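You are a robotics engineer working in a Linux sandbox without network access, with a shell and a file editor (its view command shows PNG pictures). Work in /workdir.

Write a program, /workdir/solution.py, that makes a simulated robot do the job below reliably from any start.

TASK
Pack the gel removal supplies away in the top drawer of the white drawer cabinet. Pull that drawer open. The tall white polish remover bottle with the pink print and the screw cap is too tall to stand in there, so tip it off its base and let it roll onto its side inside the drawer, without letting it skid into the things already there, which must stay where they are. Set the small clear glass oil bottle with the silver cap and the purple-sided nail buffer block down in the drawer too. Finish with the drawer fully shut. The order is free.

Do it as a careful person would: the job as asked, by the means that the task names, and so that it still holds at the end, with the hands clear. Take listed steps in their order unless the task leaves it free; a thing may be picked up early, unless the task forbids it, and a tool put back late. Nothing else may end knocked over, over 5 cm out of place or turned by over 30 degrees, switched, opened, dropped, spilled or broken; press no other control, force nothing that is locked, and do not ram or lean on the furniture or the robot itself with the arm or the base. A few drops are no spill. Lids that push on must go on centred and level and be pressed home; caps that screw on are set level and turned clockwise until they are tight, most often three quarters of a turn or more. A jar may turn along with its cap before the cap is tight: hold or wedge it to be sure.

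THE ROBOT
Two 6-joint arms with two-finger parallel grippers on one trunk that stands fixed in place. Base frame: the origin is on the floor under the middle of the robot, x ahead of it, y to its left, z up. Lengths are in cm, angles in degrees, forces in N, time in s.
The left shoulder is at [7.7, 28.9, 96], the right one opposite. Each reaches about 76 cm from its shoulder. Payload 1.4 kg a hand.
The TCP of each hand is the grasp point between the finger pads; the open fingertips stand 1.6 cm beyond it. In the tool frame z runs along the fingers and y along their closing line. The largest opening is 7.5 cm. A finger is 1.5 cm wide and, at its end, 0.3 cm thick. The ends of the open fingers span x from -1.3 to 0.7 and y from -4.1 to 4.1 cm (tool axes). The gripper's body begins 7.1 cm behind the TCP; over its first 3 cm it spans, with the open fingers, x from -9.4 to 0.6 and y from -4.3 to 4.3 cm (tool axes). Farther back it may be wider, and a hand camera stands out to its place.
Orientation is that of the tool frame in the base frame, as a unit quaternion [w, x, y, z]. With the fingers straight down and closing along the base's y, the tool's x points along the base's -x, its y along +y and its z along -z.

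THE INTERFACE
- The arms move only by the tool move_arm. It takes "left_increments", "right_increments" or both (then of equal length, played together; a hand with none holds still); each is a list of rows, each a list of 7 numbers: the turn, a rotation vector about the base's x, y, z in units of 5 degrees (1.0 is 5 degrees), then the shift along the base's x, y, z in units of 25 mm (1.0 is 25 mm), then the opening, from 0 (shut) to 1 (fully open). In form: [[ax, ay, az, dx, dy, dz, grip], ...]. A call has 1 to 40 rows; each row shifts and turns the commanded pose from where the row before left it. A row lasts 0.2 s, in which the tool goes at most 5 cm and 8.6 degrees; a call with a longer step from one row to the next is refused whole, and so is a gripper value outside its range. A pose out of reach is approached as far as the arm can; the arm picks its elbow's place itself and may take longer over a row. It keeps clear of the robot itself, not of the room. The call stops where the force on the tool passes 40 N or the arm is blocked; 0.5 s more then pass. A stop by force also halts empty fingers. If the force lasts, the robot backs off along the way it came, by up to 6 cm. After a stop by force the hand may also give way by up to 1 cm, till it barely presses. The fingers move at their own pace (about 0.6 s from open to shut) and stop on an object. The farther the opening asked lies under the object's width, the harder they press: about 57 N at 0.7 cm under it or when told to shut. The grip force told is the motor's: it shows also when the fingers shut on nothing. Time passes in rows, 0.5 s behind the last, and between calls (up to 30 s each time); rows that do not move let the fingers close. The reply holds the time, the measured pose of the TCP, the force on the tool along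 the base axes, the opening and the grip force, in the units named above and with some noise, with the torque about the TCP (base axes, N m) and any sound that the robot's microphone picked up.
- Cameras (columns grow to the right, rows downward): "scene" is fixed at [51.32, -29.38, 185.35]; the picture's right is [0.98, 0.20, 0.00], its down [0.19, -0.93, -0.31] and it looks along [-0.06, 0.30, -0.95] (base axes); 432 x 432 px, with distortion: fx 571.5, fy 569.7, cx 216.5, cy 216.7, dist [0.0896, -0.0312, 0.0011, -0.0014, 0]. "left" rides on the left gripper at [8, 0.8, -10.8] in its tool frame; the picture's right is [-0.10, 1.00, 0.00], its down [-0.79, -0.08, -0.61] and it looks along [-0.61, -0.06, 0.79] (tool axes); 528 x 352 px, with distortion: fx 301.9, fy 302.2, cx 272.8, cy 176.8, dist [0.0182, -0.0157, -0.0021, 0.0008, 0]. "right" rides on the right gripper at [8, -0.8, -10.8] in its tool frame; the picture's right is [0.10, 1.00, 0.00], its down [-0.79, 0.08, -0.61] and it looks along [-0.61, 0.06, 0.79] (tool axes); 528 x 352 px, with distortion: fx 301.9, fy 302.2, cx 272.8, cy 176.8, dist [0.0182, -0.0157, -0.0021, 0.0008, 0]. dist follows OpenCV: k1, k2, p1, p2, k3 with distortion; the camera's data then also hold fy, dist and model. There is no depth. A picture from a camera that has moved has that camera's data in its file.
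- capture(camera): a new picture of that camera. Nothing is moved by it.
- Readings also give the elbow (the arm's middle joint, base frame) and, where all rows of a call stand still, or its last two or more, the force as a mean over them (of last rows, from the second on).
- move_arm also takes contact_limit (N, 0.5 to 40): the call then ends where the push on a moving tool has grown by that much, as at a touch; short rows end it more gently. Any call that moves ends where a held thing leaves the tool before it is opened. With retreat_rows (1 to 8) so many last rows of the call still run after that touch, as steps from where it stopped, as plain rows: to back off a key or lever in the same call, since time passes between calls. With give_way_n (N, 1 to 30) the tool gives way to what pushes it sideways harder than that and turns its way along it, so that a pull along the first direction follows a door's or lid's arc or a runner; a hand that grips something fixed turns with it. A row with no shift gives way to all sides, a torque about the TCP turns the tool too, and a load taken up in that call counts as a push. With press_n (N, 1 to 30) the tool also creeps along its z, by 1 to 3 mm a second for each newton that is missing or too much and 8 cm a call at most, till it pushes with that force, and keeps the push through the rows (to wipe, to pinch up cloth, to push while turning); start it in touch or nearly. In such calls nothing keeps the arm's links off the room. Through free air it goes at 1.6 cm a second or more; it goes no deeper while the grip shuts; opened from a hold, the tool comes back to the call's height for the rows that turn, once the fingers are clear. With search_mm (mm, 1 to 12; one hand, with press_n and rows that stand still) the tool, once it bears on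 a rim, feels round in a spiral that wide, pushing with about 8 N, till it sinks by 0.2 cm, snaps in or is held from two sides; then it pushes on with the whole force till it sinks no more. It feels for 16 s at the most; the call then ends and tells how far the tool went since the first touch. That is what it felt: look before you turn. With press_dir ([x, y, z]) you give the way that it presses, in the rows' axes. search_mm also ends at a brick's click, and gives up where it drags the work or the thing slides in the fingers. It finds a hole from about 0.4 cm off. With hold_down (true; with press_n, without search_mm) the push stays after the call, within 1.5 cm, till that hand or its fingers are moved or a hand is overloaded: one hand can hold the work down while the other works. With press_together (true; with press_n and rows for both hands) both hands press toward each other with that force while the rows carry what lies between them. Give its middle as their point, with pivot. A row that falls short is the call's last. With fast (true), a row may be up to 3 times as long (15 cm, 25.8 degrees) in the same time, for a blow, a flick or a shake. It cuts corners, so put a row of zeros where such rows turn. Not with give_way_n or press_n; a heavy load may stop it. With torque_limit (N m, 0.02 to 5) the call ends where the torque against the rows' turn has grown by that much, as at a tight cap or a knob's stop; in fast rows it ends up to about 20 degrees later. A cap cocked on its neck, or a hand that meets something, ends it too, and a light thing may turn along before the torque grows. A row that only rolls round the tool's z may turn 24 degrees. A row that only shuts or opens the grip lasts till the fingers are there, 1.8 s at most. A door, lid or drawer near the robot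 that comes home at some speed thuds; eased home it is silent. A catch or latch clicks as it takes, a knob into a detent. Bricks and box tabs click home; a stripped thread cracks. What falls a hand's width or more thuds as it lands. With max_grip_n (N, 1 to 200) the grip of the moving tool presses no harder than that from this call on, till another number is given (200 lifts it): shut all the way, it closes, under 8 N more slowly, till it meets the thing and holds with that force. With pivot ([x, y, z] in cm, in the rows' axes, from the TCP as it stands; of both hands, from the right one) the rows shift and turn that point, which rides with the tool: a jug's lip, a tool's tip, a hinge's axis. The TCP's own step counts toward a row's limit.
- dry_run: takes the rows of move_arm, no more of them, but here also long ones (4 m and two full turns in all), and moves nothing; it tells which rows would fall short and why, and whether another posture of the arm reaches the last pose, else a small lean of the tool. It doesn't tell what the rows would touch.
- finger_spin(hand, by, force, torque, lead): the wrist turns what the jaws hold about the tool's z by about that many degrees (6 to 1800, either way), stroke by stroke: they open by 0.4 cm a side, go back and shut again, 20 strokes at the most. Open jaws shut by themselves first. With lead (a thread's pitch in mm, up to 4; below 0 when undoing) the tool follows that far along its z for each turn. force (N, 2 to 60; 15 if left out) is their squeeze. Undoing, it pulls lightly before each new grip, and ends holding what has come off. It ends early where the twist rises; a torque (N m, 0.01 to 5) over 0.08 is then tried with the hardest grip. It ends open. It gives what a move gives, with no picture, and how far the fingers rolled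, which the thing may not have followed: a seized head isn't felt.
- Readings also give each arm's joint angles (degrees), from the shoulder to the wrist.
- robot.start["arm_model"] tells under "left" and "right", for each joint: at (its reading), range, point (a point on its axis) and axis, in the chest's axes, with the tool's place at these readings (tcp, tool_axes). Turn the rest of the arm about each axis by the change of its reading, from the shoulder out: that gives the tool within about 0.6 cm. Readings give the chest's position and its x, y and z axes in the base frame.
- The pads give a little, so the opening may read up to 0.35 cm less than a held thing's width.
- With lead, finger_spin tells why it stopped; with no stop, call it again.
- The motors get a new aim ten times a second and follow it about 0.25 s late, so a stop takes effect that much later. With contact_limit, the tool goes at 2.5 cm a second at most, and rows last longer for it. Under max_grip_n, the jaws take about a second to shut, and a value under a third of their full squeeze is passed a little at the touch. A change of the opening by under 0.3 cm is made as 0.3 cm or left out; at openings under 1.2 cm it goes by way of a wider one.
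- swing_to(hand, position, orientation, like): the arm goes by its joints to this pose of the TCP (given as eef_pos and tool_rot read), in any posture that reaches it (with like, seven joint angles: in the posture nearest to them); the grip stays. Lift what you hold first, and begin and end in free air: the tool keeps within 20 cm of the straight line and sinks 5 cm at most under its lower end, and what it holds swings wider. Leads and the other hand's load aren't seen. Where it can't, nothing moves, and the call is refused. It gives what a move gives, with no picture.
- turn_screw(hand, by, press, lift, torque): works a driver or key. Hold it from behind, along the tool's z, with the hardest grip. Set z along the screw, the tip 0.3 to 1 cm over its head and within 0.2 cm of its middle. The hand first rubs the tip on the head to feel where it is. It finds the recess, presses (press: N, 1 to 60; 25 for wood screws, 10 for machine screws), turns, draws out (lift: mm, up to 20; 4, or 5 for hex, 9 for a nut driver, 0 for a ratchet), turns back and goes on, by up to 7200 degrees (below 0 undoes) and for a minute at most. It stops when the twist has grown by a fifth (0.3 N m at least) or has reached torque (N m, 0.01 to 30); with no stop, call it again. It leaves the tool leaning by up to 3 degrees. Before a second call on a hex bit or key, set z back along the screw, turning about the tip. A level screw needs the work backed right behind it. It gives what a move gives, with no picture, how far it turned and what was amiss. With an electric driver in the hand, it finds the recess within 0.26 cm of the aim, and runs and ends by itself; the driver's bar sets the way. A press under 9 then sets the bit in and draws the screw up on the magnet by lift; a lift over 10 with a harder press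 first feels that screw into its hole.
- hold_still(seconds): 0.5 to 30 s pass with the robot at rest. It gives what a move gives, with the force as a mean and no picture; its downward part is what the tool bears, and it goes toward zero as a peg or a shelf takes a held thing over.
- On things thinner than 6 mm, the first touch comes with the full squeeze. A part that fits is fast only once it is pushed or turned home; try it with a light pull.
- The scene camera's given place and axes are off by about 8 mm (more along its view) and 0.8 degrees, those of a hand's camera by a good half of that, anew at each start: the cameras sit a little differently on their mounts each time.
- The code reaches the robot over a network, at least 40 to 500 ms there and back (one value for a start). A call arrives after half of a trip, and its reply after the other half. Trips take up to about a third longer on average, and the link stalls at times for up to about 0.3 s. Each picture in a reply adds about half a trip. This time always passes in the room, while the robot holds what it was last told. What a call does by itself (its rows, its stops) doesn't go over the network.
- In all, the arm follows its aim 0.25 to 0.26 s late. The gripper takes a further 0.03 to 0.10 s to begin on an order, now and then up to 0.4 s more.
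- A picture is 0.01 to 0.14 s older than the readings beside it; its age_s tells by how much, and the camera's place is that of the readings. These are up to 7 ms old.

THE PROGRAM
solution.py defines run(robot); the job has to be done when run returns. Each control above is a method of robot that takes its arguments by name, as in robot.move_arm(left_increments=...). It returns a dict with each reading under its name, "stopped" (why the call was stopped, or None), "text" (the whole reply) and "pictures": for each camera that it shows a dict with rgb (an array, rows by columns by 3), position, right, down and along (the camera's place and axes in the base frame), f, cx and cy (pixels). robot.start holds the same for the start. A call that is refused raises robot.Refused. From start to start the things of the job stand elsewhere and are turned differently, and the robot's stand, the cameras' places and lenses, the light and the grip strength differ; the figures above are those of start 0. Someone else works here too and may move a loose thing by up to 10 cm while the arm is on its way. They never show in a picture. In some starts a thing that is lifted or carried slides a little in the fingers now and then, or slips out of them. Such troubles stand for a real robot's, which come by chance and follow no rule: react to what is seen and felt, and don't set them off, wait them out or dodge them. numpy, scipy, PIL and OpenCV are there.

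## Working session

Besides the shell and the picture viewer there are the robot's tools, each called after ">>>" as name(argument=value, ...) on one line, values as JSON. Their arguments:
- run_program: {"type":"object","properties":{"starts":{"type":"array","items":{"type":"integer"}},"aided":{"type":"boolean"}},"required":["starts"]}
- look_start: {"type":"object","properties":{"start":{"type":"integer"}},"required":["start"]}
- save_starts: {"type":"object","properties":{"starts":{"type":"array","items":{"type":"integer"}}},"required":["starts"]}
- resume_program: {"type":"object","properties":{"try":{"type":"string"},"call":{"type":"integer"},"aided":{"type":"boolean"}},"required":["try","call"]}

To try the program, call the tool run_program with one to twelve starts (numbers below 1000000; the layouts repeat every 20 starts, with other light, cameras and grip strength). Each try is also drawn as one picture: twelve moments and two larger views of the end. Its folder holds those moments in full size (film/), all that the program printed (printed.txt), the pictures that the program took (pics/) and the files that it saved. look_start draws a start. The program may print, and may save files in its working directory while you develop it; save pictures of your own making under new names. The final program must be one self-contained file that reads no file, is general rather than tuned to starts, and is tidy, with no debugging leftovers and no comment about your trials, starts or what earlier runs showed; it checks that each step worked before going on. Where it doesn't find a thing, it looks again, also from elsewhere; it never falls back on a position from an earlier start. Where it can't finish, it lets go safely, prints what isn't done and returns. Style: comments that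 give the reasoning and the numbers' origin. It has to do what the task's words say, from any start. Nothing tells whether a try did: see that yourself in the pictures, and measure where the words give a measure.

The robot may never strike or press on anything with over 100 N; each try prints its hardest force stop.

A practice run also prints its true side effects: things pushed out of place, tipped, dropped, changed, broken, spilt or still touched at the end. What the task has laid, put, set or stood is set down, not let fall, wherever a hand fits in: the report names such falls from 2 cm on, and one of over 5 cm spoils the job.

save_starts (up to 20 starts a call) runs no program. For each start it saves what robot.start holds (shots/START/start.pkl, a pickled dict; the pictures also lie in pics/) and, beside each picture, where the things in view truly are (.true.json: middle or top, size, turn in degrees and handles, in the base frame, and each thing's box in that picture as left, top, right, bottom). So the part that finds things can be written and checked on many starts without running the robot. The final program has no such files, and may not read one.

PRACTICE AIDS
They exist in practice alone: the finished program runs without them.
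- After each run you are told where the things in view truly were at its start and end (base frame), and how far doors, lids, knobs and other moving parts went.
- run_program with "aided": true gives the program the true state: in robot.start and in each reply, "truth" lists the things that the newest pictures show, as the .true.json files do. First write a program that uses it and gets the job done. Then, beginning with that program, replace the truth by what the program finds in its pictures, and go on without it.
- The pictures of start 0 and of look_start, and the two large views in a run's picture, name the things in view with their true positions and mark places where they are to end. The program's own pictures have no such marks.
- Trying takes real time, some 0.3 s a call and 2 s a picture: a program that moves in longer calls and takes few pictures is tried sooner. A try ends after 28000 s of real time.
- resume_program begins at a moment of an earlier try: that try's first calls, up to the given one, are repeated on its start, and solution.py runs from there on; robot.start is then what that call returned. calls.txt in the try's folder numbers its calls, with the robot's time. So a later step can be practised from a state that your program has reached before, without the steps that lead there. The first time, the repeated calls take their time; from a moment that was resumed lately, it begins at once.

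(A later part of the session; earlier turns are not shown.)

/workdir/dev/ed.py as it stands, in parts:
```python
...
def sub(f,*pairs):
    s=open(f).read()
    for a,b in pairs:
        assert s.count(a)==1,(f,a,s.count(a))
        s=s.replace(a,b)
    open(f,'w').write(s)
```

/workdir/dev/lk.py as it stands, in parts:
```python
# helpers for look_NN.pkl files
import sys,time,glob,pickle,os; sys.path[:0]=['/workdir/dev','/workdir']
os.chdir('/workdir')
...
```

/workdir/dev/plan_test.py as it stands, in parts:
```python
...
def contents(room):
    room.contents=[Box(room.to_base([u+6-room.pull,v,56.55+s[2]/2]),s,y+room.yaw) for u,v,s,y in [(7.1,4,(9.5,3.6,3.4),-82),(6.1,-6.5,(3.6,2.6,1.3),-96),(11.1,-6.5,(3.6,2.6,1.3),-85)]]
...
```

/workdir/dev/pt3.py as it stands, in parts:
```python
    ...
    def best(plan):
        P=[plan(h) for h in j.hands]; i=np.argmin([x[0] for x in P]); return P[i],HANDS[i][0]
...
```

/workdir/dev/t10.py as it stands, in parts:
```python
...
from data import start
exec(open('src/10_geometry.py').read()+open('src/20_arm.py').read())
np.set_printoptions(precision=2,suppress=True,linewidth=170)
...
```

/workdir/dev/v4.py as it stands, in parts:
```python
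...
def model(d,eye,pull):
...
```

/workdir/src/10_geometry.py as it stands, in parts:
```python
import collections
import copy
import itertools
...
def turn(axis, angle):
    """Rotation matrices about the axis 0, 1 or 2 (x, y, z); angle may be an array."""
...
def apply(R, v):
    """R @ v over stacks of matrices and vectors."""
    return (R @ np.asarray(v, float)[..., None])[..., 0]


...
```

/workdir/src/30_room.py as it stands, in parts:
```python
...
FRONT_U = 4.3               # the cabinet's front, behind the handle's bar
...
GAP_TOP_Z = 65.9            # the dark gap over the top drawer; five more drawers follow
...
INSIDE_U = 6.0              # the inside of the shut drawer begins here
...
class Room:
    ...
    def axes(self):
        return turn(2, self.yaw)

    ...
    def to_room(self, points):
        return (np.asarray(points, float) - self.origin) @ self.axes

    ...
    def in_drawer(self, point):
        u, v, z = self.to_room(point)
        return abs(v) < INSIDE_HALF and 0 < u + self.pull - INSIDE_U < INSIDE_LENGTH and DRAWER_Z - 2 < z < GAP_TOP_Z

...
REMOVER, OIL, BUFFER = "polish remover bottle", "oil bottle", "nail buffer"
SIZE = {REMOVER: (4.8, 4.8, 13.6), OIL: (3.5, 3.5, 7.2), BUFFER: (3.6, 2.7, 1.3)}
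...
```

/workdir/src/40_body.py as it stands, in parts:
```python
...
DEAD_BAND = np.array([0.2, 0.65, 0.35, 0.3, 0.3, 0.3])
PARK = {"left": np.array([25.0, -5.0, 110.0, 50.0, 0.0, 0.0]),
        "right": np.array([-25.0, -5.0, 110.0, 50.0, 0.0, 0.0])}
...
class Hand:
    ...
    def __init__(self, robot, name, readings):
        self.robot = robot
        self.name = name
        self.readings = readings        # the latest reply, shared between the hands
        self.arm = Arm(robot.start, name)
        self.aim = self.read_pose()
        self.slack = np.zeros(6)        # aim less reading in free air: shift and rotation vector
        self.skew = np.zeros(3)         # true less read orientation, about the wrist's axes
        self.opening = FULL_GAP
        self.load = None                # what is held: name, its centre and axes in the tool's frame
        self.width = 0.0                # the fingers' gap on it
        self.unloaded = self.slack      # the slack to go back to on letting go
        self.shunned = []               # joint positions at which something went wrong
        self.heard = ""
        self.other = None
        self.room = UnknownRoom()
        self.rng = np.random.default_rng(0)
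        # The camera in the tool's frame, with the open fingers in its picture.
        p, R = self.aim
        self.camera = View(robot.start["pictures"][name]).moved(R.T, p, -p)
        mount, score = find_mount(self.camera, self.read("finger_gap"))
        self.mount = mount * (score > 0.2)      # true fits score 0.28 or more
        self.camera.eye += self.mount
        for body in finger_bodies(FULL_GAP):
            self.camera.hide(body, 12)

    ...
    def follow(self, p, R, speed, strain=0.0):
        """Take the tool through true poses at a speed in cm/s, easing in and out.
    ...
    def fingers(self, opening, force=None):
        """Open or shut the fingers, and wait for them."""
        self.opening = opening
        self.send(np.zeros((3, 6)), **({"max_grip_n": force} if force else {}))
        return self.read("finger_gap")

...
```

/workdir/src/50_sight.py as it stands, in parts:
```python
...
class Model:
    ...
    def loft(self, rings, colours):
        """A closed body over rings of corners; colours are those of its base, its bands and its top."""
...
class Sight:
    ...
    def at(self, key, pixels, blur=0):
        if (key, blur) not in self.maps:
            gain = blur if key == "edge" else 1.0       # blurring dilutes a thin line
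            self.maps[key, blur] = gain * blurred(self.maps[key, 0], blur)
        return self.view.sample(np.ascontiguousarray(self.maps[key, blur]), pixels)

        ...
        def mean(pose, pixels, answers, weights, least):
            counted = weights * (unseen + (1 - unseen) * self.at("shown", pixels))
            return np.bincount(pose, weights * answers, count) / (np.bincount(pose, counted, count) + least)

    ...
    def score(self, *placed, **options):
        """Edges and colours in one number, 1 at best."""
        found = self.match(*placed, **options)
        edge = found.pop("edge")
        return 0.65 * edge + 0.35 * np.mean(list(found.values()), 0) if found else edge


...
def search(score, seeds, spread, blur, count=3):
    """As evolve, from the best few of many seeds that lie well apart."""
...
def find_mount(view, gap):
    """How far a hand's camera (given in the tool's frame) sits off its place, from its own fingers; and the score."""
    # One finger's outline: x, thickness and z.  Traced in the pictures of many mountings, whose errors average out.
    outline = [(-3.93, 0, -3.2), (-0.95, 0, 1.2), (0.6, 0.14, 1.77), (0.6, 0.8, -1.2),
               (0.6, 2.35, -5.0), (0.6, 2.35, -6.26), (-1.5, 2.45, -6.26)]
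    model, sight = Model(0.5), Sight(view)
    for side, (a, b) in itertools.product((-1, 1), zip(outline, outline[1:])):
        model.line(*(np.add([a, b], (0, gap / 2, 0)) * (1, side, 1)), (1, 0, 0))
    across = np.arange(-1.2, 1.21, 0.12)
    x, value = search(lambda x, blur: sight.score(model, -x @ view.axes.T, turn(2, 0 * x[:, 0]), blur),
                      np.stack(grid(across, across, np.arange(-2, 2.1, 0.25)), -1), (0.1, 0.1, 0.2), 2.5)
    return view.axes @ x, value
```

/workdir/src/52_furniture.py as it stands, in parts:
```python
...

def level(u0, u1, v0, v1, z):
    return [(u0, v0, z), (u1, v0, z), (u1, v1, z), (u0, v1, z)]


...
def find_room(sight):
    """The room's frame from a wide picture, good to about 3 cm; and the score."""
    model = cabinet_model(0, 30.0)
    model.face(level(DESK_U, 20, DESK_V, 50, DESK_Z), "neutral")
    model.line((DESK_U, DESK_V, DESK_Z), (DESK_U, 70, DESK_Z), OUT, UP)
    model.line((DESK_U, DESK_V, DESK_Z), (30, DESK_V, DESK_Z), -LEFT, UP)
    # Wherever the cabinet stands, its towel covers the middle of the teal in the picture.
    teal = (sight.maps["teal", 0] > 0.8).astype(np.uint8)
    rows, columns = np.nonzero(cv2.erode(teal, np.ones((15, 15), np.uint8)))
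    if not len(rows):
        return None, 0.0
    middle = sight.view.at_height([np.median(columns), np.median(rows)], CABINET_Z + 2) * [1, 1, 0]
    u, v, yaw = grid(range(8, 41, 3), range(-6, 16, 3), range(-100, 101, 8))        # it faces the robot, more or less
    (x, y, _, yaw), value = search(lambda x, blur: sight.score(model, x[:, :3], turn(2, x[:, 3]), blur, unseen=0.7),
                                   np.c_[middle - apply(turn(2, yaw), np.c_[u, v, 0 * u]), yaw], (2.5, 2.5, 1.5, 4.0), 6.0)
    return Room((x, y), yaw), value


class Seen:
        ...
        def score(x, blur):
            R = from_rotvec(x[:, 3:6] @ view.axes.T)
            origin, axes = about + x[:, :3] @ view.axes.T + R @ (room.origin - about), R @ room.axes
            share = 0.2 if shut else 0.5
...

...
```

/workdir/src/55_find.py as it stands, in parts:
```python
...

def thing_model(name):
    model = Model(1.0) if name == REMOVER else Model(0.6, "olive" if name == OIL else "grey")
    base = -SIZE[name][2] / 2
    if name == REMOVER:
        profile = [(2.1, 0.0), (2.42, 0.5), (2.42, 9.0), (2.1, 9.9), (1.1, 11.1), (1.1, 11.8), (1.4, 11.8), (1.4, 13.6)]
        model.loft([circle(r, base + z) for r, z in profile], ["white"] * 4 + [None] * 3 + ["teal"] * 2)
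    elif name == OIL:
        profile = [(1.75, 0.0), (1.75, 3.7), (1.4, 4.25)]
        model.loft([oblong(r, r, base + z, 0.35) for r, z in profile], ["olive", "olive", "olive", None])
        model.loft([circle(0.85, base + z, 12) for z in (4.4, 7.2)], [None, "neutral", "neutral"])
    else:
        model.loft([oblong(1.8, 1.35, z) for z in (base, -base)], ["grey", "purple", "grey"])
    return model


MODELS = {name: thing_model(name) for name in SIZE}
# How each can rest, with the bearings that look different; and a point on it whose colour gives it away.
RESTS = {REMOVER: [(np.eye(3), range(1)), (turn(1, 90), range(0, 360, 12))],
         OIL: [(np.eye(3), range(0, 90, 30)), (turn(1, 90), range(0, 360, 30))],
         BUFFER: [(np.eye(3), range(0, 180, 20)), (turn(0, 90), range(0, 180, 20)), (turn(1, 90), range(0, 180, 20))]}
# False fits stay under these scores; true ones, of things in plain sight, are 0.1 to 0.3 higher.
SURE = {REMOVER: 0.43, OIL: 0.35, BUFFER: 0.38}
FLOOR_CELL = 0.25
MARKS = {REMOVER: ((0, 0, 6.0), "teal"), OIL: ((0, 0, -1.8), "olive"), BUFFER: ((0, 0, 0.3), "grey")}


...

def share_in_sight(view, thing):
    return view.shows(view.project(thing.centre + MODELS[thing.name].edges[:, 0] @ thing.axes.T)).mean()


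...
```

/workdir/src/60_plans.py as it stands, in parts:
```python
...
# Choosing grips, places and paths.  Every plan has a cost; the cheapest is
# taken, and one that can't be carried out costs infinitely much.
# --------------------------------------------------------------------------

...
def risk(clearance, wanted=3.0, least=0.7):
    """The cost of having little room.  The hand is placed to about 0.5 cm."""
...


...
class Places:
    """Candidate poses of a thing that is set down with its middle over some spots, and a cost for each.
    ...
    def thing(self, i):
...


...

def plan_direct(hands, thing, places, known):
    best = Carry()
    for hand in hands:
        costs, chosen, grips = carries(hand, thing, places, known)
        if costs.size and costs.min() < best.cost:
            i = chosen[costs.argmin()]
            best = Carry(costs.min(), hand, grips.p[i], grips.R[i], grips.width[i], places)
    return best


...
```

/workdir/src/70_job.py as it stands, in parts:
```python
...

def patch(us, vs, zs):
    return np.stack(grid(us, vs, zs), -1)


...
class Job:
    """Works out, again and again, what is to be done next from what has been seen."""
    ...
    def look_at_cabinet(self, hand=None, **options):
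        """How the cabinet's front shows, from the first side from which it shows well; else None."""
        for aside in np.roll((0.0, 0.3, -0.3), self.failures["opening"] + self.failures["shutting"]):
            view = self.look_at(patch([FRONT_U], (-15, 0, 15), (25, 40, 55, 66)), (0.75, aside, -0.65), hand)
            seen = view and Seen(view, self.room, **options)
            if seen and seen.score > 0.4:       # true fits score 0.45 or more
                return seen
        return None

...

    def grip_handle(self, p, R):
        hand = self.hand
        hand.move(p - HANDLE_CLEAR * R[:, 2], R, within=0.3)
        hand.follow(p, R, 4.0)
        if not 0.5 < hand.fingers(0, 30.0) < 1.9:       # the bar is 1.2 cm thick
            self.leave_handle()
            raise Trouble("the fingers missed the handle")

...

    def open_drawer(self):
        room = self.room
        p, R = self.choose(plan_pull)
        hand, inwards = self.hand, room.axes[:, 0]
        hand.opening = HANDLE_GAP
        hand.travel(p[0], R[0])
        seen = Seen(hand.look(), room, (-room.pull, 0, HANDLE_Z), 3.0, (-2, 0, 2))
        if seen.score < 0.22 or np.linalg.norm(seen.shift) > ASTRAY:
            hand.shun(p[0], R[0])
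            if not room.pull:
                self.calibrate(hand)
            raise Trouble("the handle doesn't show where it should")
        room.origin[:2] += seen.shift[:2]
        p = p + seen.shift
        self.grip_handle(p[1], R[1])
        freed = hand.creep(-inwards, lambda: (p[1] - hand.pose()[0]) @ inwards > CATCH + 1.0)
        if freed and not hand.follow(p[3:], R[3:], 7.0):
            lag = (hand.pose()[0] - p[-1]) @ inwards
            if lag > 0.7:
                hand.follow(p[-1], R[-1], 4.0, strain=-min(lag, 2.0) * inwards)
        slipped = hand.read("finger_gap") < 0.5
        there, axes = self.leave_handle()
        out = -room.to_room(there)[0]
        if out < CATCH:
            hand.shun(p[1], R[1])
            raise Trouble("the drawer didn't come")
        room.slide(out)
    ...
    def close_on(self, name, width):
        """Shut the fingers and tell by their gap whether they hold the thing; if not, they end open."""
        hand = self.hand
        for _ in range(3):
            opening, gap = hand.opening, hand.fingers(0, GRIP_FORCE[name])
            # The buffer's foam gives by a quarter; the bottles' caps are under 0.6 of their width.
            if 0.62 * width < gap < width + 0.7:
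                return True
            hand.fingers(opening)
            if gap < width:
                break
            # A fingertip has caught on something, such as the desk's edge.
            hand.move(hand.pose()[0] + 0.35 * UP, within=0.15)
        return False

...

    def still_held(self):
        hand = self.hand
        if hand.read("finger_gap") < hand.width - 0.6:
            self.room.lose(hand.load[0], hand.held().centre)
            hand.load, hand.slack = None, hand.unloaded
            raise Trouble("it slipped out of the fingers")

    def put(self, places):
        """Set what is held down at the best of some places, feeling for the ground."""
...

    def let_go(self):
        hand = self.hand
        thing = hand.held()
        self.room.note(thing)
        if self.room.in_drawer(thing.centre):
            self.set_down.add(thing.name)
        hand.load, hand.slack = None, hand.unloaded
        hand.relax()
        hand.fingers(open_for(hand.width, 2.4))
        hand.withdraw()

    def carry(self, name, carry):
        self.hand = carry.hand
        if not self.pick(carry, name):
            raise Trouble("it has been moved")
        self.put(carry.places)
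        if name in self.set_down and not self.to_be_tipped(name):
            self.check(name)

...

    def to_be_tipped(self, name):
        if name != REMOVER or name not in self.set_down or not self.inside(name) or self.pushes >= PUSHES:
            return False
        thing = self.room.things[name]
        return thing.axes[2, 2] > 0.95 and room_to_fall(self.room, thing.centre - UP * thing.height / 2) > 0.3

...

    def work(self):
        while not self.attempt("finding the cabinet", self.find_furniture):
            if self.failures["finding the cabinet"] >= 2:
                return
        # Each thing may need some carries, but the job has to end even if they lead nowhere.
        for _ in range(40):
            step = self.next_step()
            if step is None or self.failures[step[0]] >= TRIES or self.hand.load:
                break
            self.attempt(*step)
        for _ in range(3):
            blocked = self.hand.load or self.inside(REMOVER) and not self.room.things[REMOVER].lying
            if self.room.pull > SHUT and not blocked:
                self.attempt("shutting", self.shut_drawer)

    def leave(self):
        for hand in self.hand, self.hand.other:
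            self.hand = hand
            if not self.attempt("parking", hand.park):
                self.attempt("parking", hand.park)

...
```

```bash
cd /workdir && awk 'length>120{print FILENAME":"FNR": "$0}' src/*.py; python -m pyflakes solution.py | head; python -m pycodestyle --version 2>/dev/null; grep -n "def \|^[A-Z_]* =" src/*.py | sed 's/.*def \([a-z_]*\).*/\1/; s/.*:\([A-Z_]*\) =.*/\1/' | sort -u | while read n; do c=$(cat src/*.py | grep -c "\b$n\b"); [ $c -lt 2 ] && echo unused $n; done
```

```text
src/50_sight.py:133:             found["round it"] = mean(pose, pixels, -self.at(model.own, pixels, blur), length * (one != other)[pose, which], 1.0)
src/52_furniture.py:47:         model.loft([level(FRONT_U, INSIDE_U - 0.1, -15.5, 15.5, z) for z in (55.5, GAP_TOP_Z - 0.1)], [None, None, "white"])
src/52_furniture.py:65:                                    np.c_[middle - apply(turn(2, yaw), np.c_[u, v, 0 * u]), yaw], (2.5, 2.5, 1.5, 4.0), 6.0)
src/60_plans.py:118:         return Places(name, feet + np.sin(np.radians(lean)) * SIZE[name][2] / 2 * room.axes[:, 0], cost, lean, [room.yaw])
src/60_plans.py:239:     cost = risk(free, 1.8, 0.4) + (37 - pull) / 3 + np.abs(aside) / 15 + np.abs(first - 35) / 20 + np.abs(last - 20) / 30
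src/70_job.py:155:         """Look for what is missing: round where it was, over the desk and in the drawer, from one side after another."""
src/70_job.py:157:         spots = [room.to_room(near)[:2] for near in room.missing.values() if near is not None and not room.in_drawer(near)]
python3.13: No module named pyflakes
```

```bash
cd /workdir && cat > /tmp/e.py <<'EOF'
import sys; sys.path.insert(0,'/workdir/dev')
from ed import sub
sub('src/10_geometry.py',
("""import collections
""",'''"""Pack the gel removal supplies away in the top drawer of the white cabinet.

1. Find the cabinet in the scene picture, and correct each hand's camera on its front.
2. Find the remover, the oil and the buffer on the desk with the hands' cameras.
3. Draw the top drawer out by its handle and map what lies in it.
4. Stand the remover on the drawer's free floor, let go, and push it over by its cap,
   so that it falls away from the contents.
5. Set the oil and the buffer down on free floor.  What one arm can't bring
   there is handed to the other by way of the desk.
6. Ease the drawer home by its handle, and park both arms.

Each step is checked by sight or by feel, and the next one is chosen from what was seen (Job.next_step).
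"""

import collections
'''))
sub('src/50_sight.py',
("""            found["round it"] = mean(pose, pixels, -self.at(model.own, pixels, blur), length * (one != other)[pose, which], 1.0)
""","""            outline = length * (one != other)[pose, which]
            found["round it"] = mean(pose, pixels, -self.at(model.own, pixels, blur), outline, 1.0)
"""),
("""        \"\"\"Edges and colours in one number, 1 at best.\"\"\"
""","""        \"\"\"Edges and colours in one number, 1 at best.  Edges weigh more, for the light changes them less.\"\"\"
"""),
("""    # One finger's outline: x, thickness and z.  Traced in the pictures of many mountings, whose errors average out.
""","""    # One finger's outline as traced in the camera's picture: x, thickness and z.
"""))
sub('src/52_furniture.py',
("""        model.loft([level(FRONT_U, INSIDE_U - 0.1, -15.5, 15.5, z) for z in (55.5, GAP_TOP_Z - 0.1)], [None, None, "white"])
""","""        rings = [level(FRONT_U, INSIDE_U - 0.1, -15.5, 15.5, z) for z in (55.5, GAP_TOP_Z - 0.1)]
        model.loft(rings, [None, None, "white"])
"""),
("""    (x, y, _, yaw), value = search(lambda x, blur: sight.score(model, x[:, :3], turn(2, x[:, 3]), blur, unseen=0.7),
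                                   np.c_[middle - apply(turn(2, yaw), np.c_[u, v, 0 * u]), yaw], (2.5, 2.5, 1.5, 4.0), 6.0)
""","""    seeds = np.c_[middle - apply(turn(2, yaw), np.c_[u, v, 0 * u]), yaw]
    (x, y, _, yaw), value = search(lambda x, blur: sight.score(model, x[:, :3], turn(2, x[:, 3]), blur, unseen=0.7),
                                   seeds, (2.5, 2.5, 1.5, 4.0), 6.0)
"""),
("""def level(u0, u1, v0, v1, z):
""","""def level(u0, u1, v0, v1, z):
    \"\"\"The corners of a level rectangle.\"\"\"
"""))
sub('src/55_find.py',
("""# How each can rest, with the bearings that look different; and a point on it whose colour gives it away.
""","""# How each can rest, with the bearings that look different.
"""),
("""# False fits stay under these scores; true ones, of things in plain sight, are 0.1 to 0.3 higher.
SURE = {REMOVER: 0.43, OIL: 0.35, BUFFER: 0.38}
FLOOR_CELL = 0.25
MARKS = {REMOVER: ((0, 0, 6.0), "teal"), OIL: ((0, 0, -1.8), "olive"), BUFFER: ((0, 0, 0.3), "grey")}
""","""# A point on each whose colour gives it away.
MARKS = {REMOVER: ((0, 0, 6.0), "teal"), OIL: ((0, 0, -1.8), "olive"), BUFFER: ((0, 0, 0.3), "grey")}
# Chance fits on the desk's clutter stay under these scores; a thing in plain sight scores 0.1 to 0.3 more.
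SURE = {REMOVER: 0.43, OIL: 0.35, BUFFER: 0.38}
FLOOR_CELL = 0.25       # the drawer's floor is mapped about as finely as a picture from 45 cm shows it
"""),
("""def thing_model(name):
""","""def thing_model(name):
    \"\"\"Profiles are pairs of a radius, or half a width, and a height over the base.\"\"\"
"""),
("""def share_in_sight(view, thing):
""","""def share_in_sight(view, thing):
    \"\"\"How much of a thing lies in the picture and isn't hidden by the fingers.\"\"\"
"""))
sub('src/60_plans.py',
("""        return Places(name, feet + np.sin(np.radians(lean)) * SIZE[name][2] / 2 * room.axes[:, 0], cost, lean, [room.yaw])
""","""        ahead = np.sin(np.radians(lean)) * SIZE[name][2] / 2
        return Places(name, feet + ahead * room.axes[:, 0], cost, lean, [room.yaw])
"""),
("""    cost = risk(free, 1.8, 0.4) + (37 - pull) / 3 + np.abs(aside) / 15 + np.abs(first - 35) / 20 + np.abs(last - 20) / 30
""","""    # The farther out, the more free floor; 37 cm stays well short of the runners' end.
    cost = risk(free, 1.8, 0.4) + (37 - pull) / 3
    cost += np.abs(aside) / 15 + np.abs(first - 35) / 20 + np.abs(last - 20) / 30
"""),
("""# taken, and one that can't be carried out costs infinitely much.
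""","""# taken, and one that can't be carried out costs infinitely much.  Costs only
# rank plans: 1 is about the worth of 1 cm of clearance or 40 degrees of tilt.
"""),
("""def plan_direct(hands, thing, places, known):
""","""def plan_direct(hands, thing, places, known):
    \"\"\"The cheapest single carry of a thing to one of the places.\"\"\"
"""))
sub('src/40_body.py',
("""PARK = {"left":""","""# Joints at which an arm is raised out of the other's way and clear of the furniture.
PARK = {"left":"""),
("""        self.mount = mount * (score > 0.2)      # true fits score 0.28 or more
""","""        self.mount = mount * (score > 0.2)      # a poorer fit is worse than the camera's given place
"""))
sub('src/70_job.py',
("""        \"\"\"Look for what is missing: round where it was, over the desk and in the drawer, from one side after another.\"\"\"
        room = self.room
        spots = [room.to_room(near)[:2] for near in room.missing.values() if near is not None and not room.in_drawer(near)]
        spots += [(-16, 36), (-16, 54), None, (5, 36), (5, 58)]
""","""        \"\"\"Look for what is missing, from one side after another.\"\"\"
        room = self.room
        # First round where it was; then over the desk in patches that fill a picture, and in the drawer (None).
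        last = [near for near in room.missing.values() if near is not None and not room.in_drawer(near)]
        spots = [room.to_room(near)[:2] for near in last] + [(-16, 36), (-16, 54), None, (5, 36), (5, 58)]
"""),
("""            if seen and seen.score > 0.4:       # true fits score 0.45 or more
""","""            if seen and seen.score > 0.4:       # a fit that is a drawer or an edge off scores less
"""),
("""def patch(us, vs, zs):
""","""def patch(us, vs, zs):
    \"\"\"A lattice of points.\"\"\"
"""),
("""    def grip_handle(self, p, R):
""","""    def grip_handle(self, p, R):
        \"\"\"30 N is enough to hold the bar against the catch, and still lets the fingers turn on it.\"\"\"
"""),
("""    def open_drawer(self):
""","""    def open_drawer(self):
        \"\"\"Steer to the handle by the hand's camera, draw the drawer out, and map its floor.\"\"\"
"""),
("""        if freed and not hand.follow(p[3:], R[3:], 7.0):
            lag =""","""        if freed and not hand.follow(p[3:], R[3:], 7.0):
            # The runners' drag keeps the soft arm short of its aim; that is made up once.
            lag ="""),
("""    def still_held(self):
        hand = self.hand
""","""    def still_held(self):
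        \"\"\"Fingers that have shut by more than the pads give have lost the thing.\"\"\"
        hand = self.hand
"""),
("""    def let_go(self):
""","""    def let_go(self):
        \"\"\"Open only a little wider than the thing, so that the fingers touch no neighbour.\"\"\"
"""),
("""    def carry(self, name, carry):
""","""    def carry(self, name, carry):
        \"\"\"Pick and put.  A remover that is still to be tipped is checked when the hand comes back to it.\"\"\"
"""),
("""    def to_be_tipped(self, name):
""","""    def to_be_tipped(self, name):
        \"\"\"Whether this is the remover, and it stands in the drawer with room to fall.\"\"\"
"""),
("""    def work(self):
""","""    def work(self):
        \"\"\"The whole job, as far as it can be done.\"\"\"
"""),
("""        for _ in range(3):
            blocked =""","""        for _ in range(3):
            # A standing remover would be knocked over by the cabinet's rail.
            blocked ="""),
("""    def leave(self):
""","""    def leave(self):
        \"\"\"Park both arms, the one that worked last first.\"\"\"
"""))
EOF
python /tmp/e.py && sh b.sh dev/trace.py && awk 'length>120{print FILENAME":"FNR": "$0}' src/*.py; grep -n -i "start\b\|starts\|trial\|run \|runs\|earlier" src/*.py | cut -c1-170
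```

```text
src/20_arm.py:2:# The arms.  Link lengths are those of robot.start["arm_model"].
src/20_arm.py:34:    def __init__(self, start, hand):
src/20_arm.py:37:        foot = np.add(start["arm_model"][hand]["point"][0], start["chest position"])
src/30_room.py:3:# middle of the shut top drawer's handle, u runs into the cabinet, v to its
src/30_room.py:26:# The robot's plate, shoulders, pedestal and mast (base frame: x, y and z ranges), as dry_run bounds them.
src/30_room.py:52:    """Till the furniture is found, the hands stay about as high as they start."""
src/30_room.py:144:# The things to pack.  A thing's own z runs from its base to its top.
src/40_body.py:45:        self.arm = Arm(robot.start, name)
src/40_body.py:60:        self.camera = View(robot.start["pictures"][name]).moved(R.T, p, -p)
src/40_body.py:152:        start, rng = self.joints(), self.rng
src/40_body.py:154:        ends = self.clearance(np.array([start, goal]), self.opening, now=True)
src/40_body.py:157:            vias = start + at * (goal - start) + spread * rng.normal(size=(count, 2, 6)) * [0.7, 1, 1, 1, 0.5, 0.5]
src/40_body.py:160:            stops = [np.broadcast_to(start, (count, 6)), vias[:, 0], vias[:, 1], np.broadcast_to(goal, (count, 6))]
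src/50_sight.py:74:    """A picture, prepared for fitting models.  All its maps run from -1 (no) to 1 (yes), and are 0 where hidden."""
src/50_sight.py:87:            # The folds of the teal towel run beside the cabinet's edges and would be taken for them.
src/50_sight.py:123:        start, end, *normals = np.moveaxis(model.edges, 1, 0)
src/50_sight.py:124:        one, other = (eye @ normal.T > (start * normal).sum(1) for normal in normals)
src/50_sight.py:126:        a, b = pixels_of(start, pose, which), pixels_of(end, pose, which)
src/50_sight.py:132:            pixels = pixels_of((start + end) / 2 + 0.35 * unit(sum(normals)), pose, which)
src/60_plans.py:239:    # The aim runs ahead of the dragging drawer, and the hand has to come off the bar.
src/70_job.py:35:        readings = dict(robot.start)
src/70_job.py:89:            yield View(self.robot.start["pictures"]["scene"])
```

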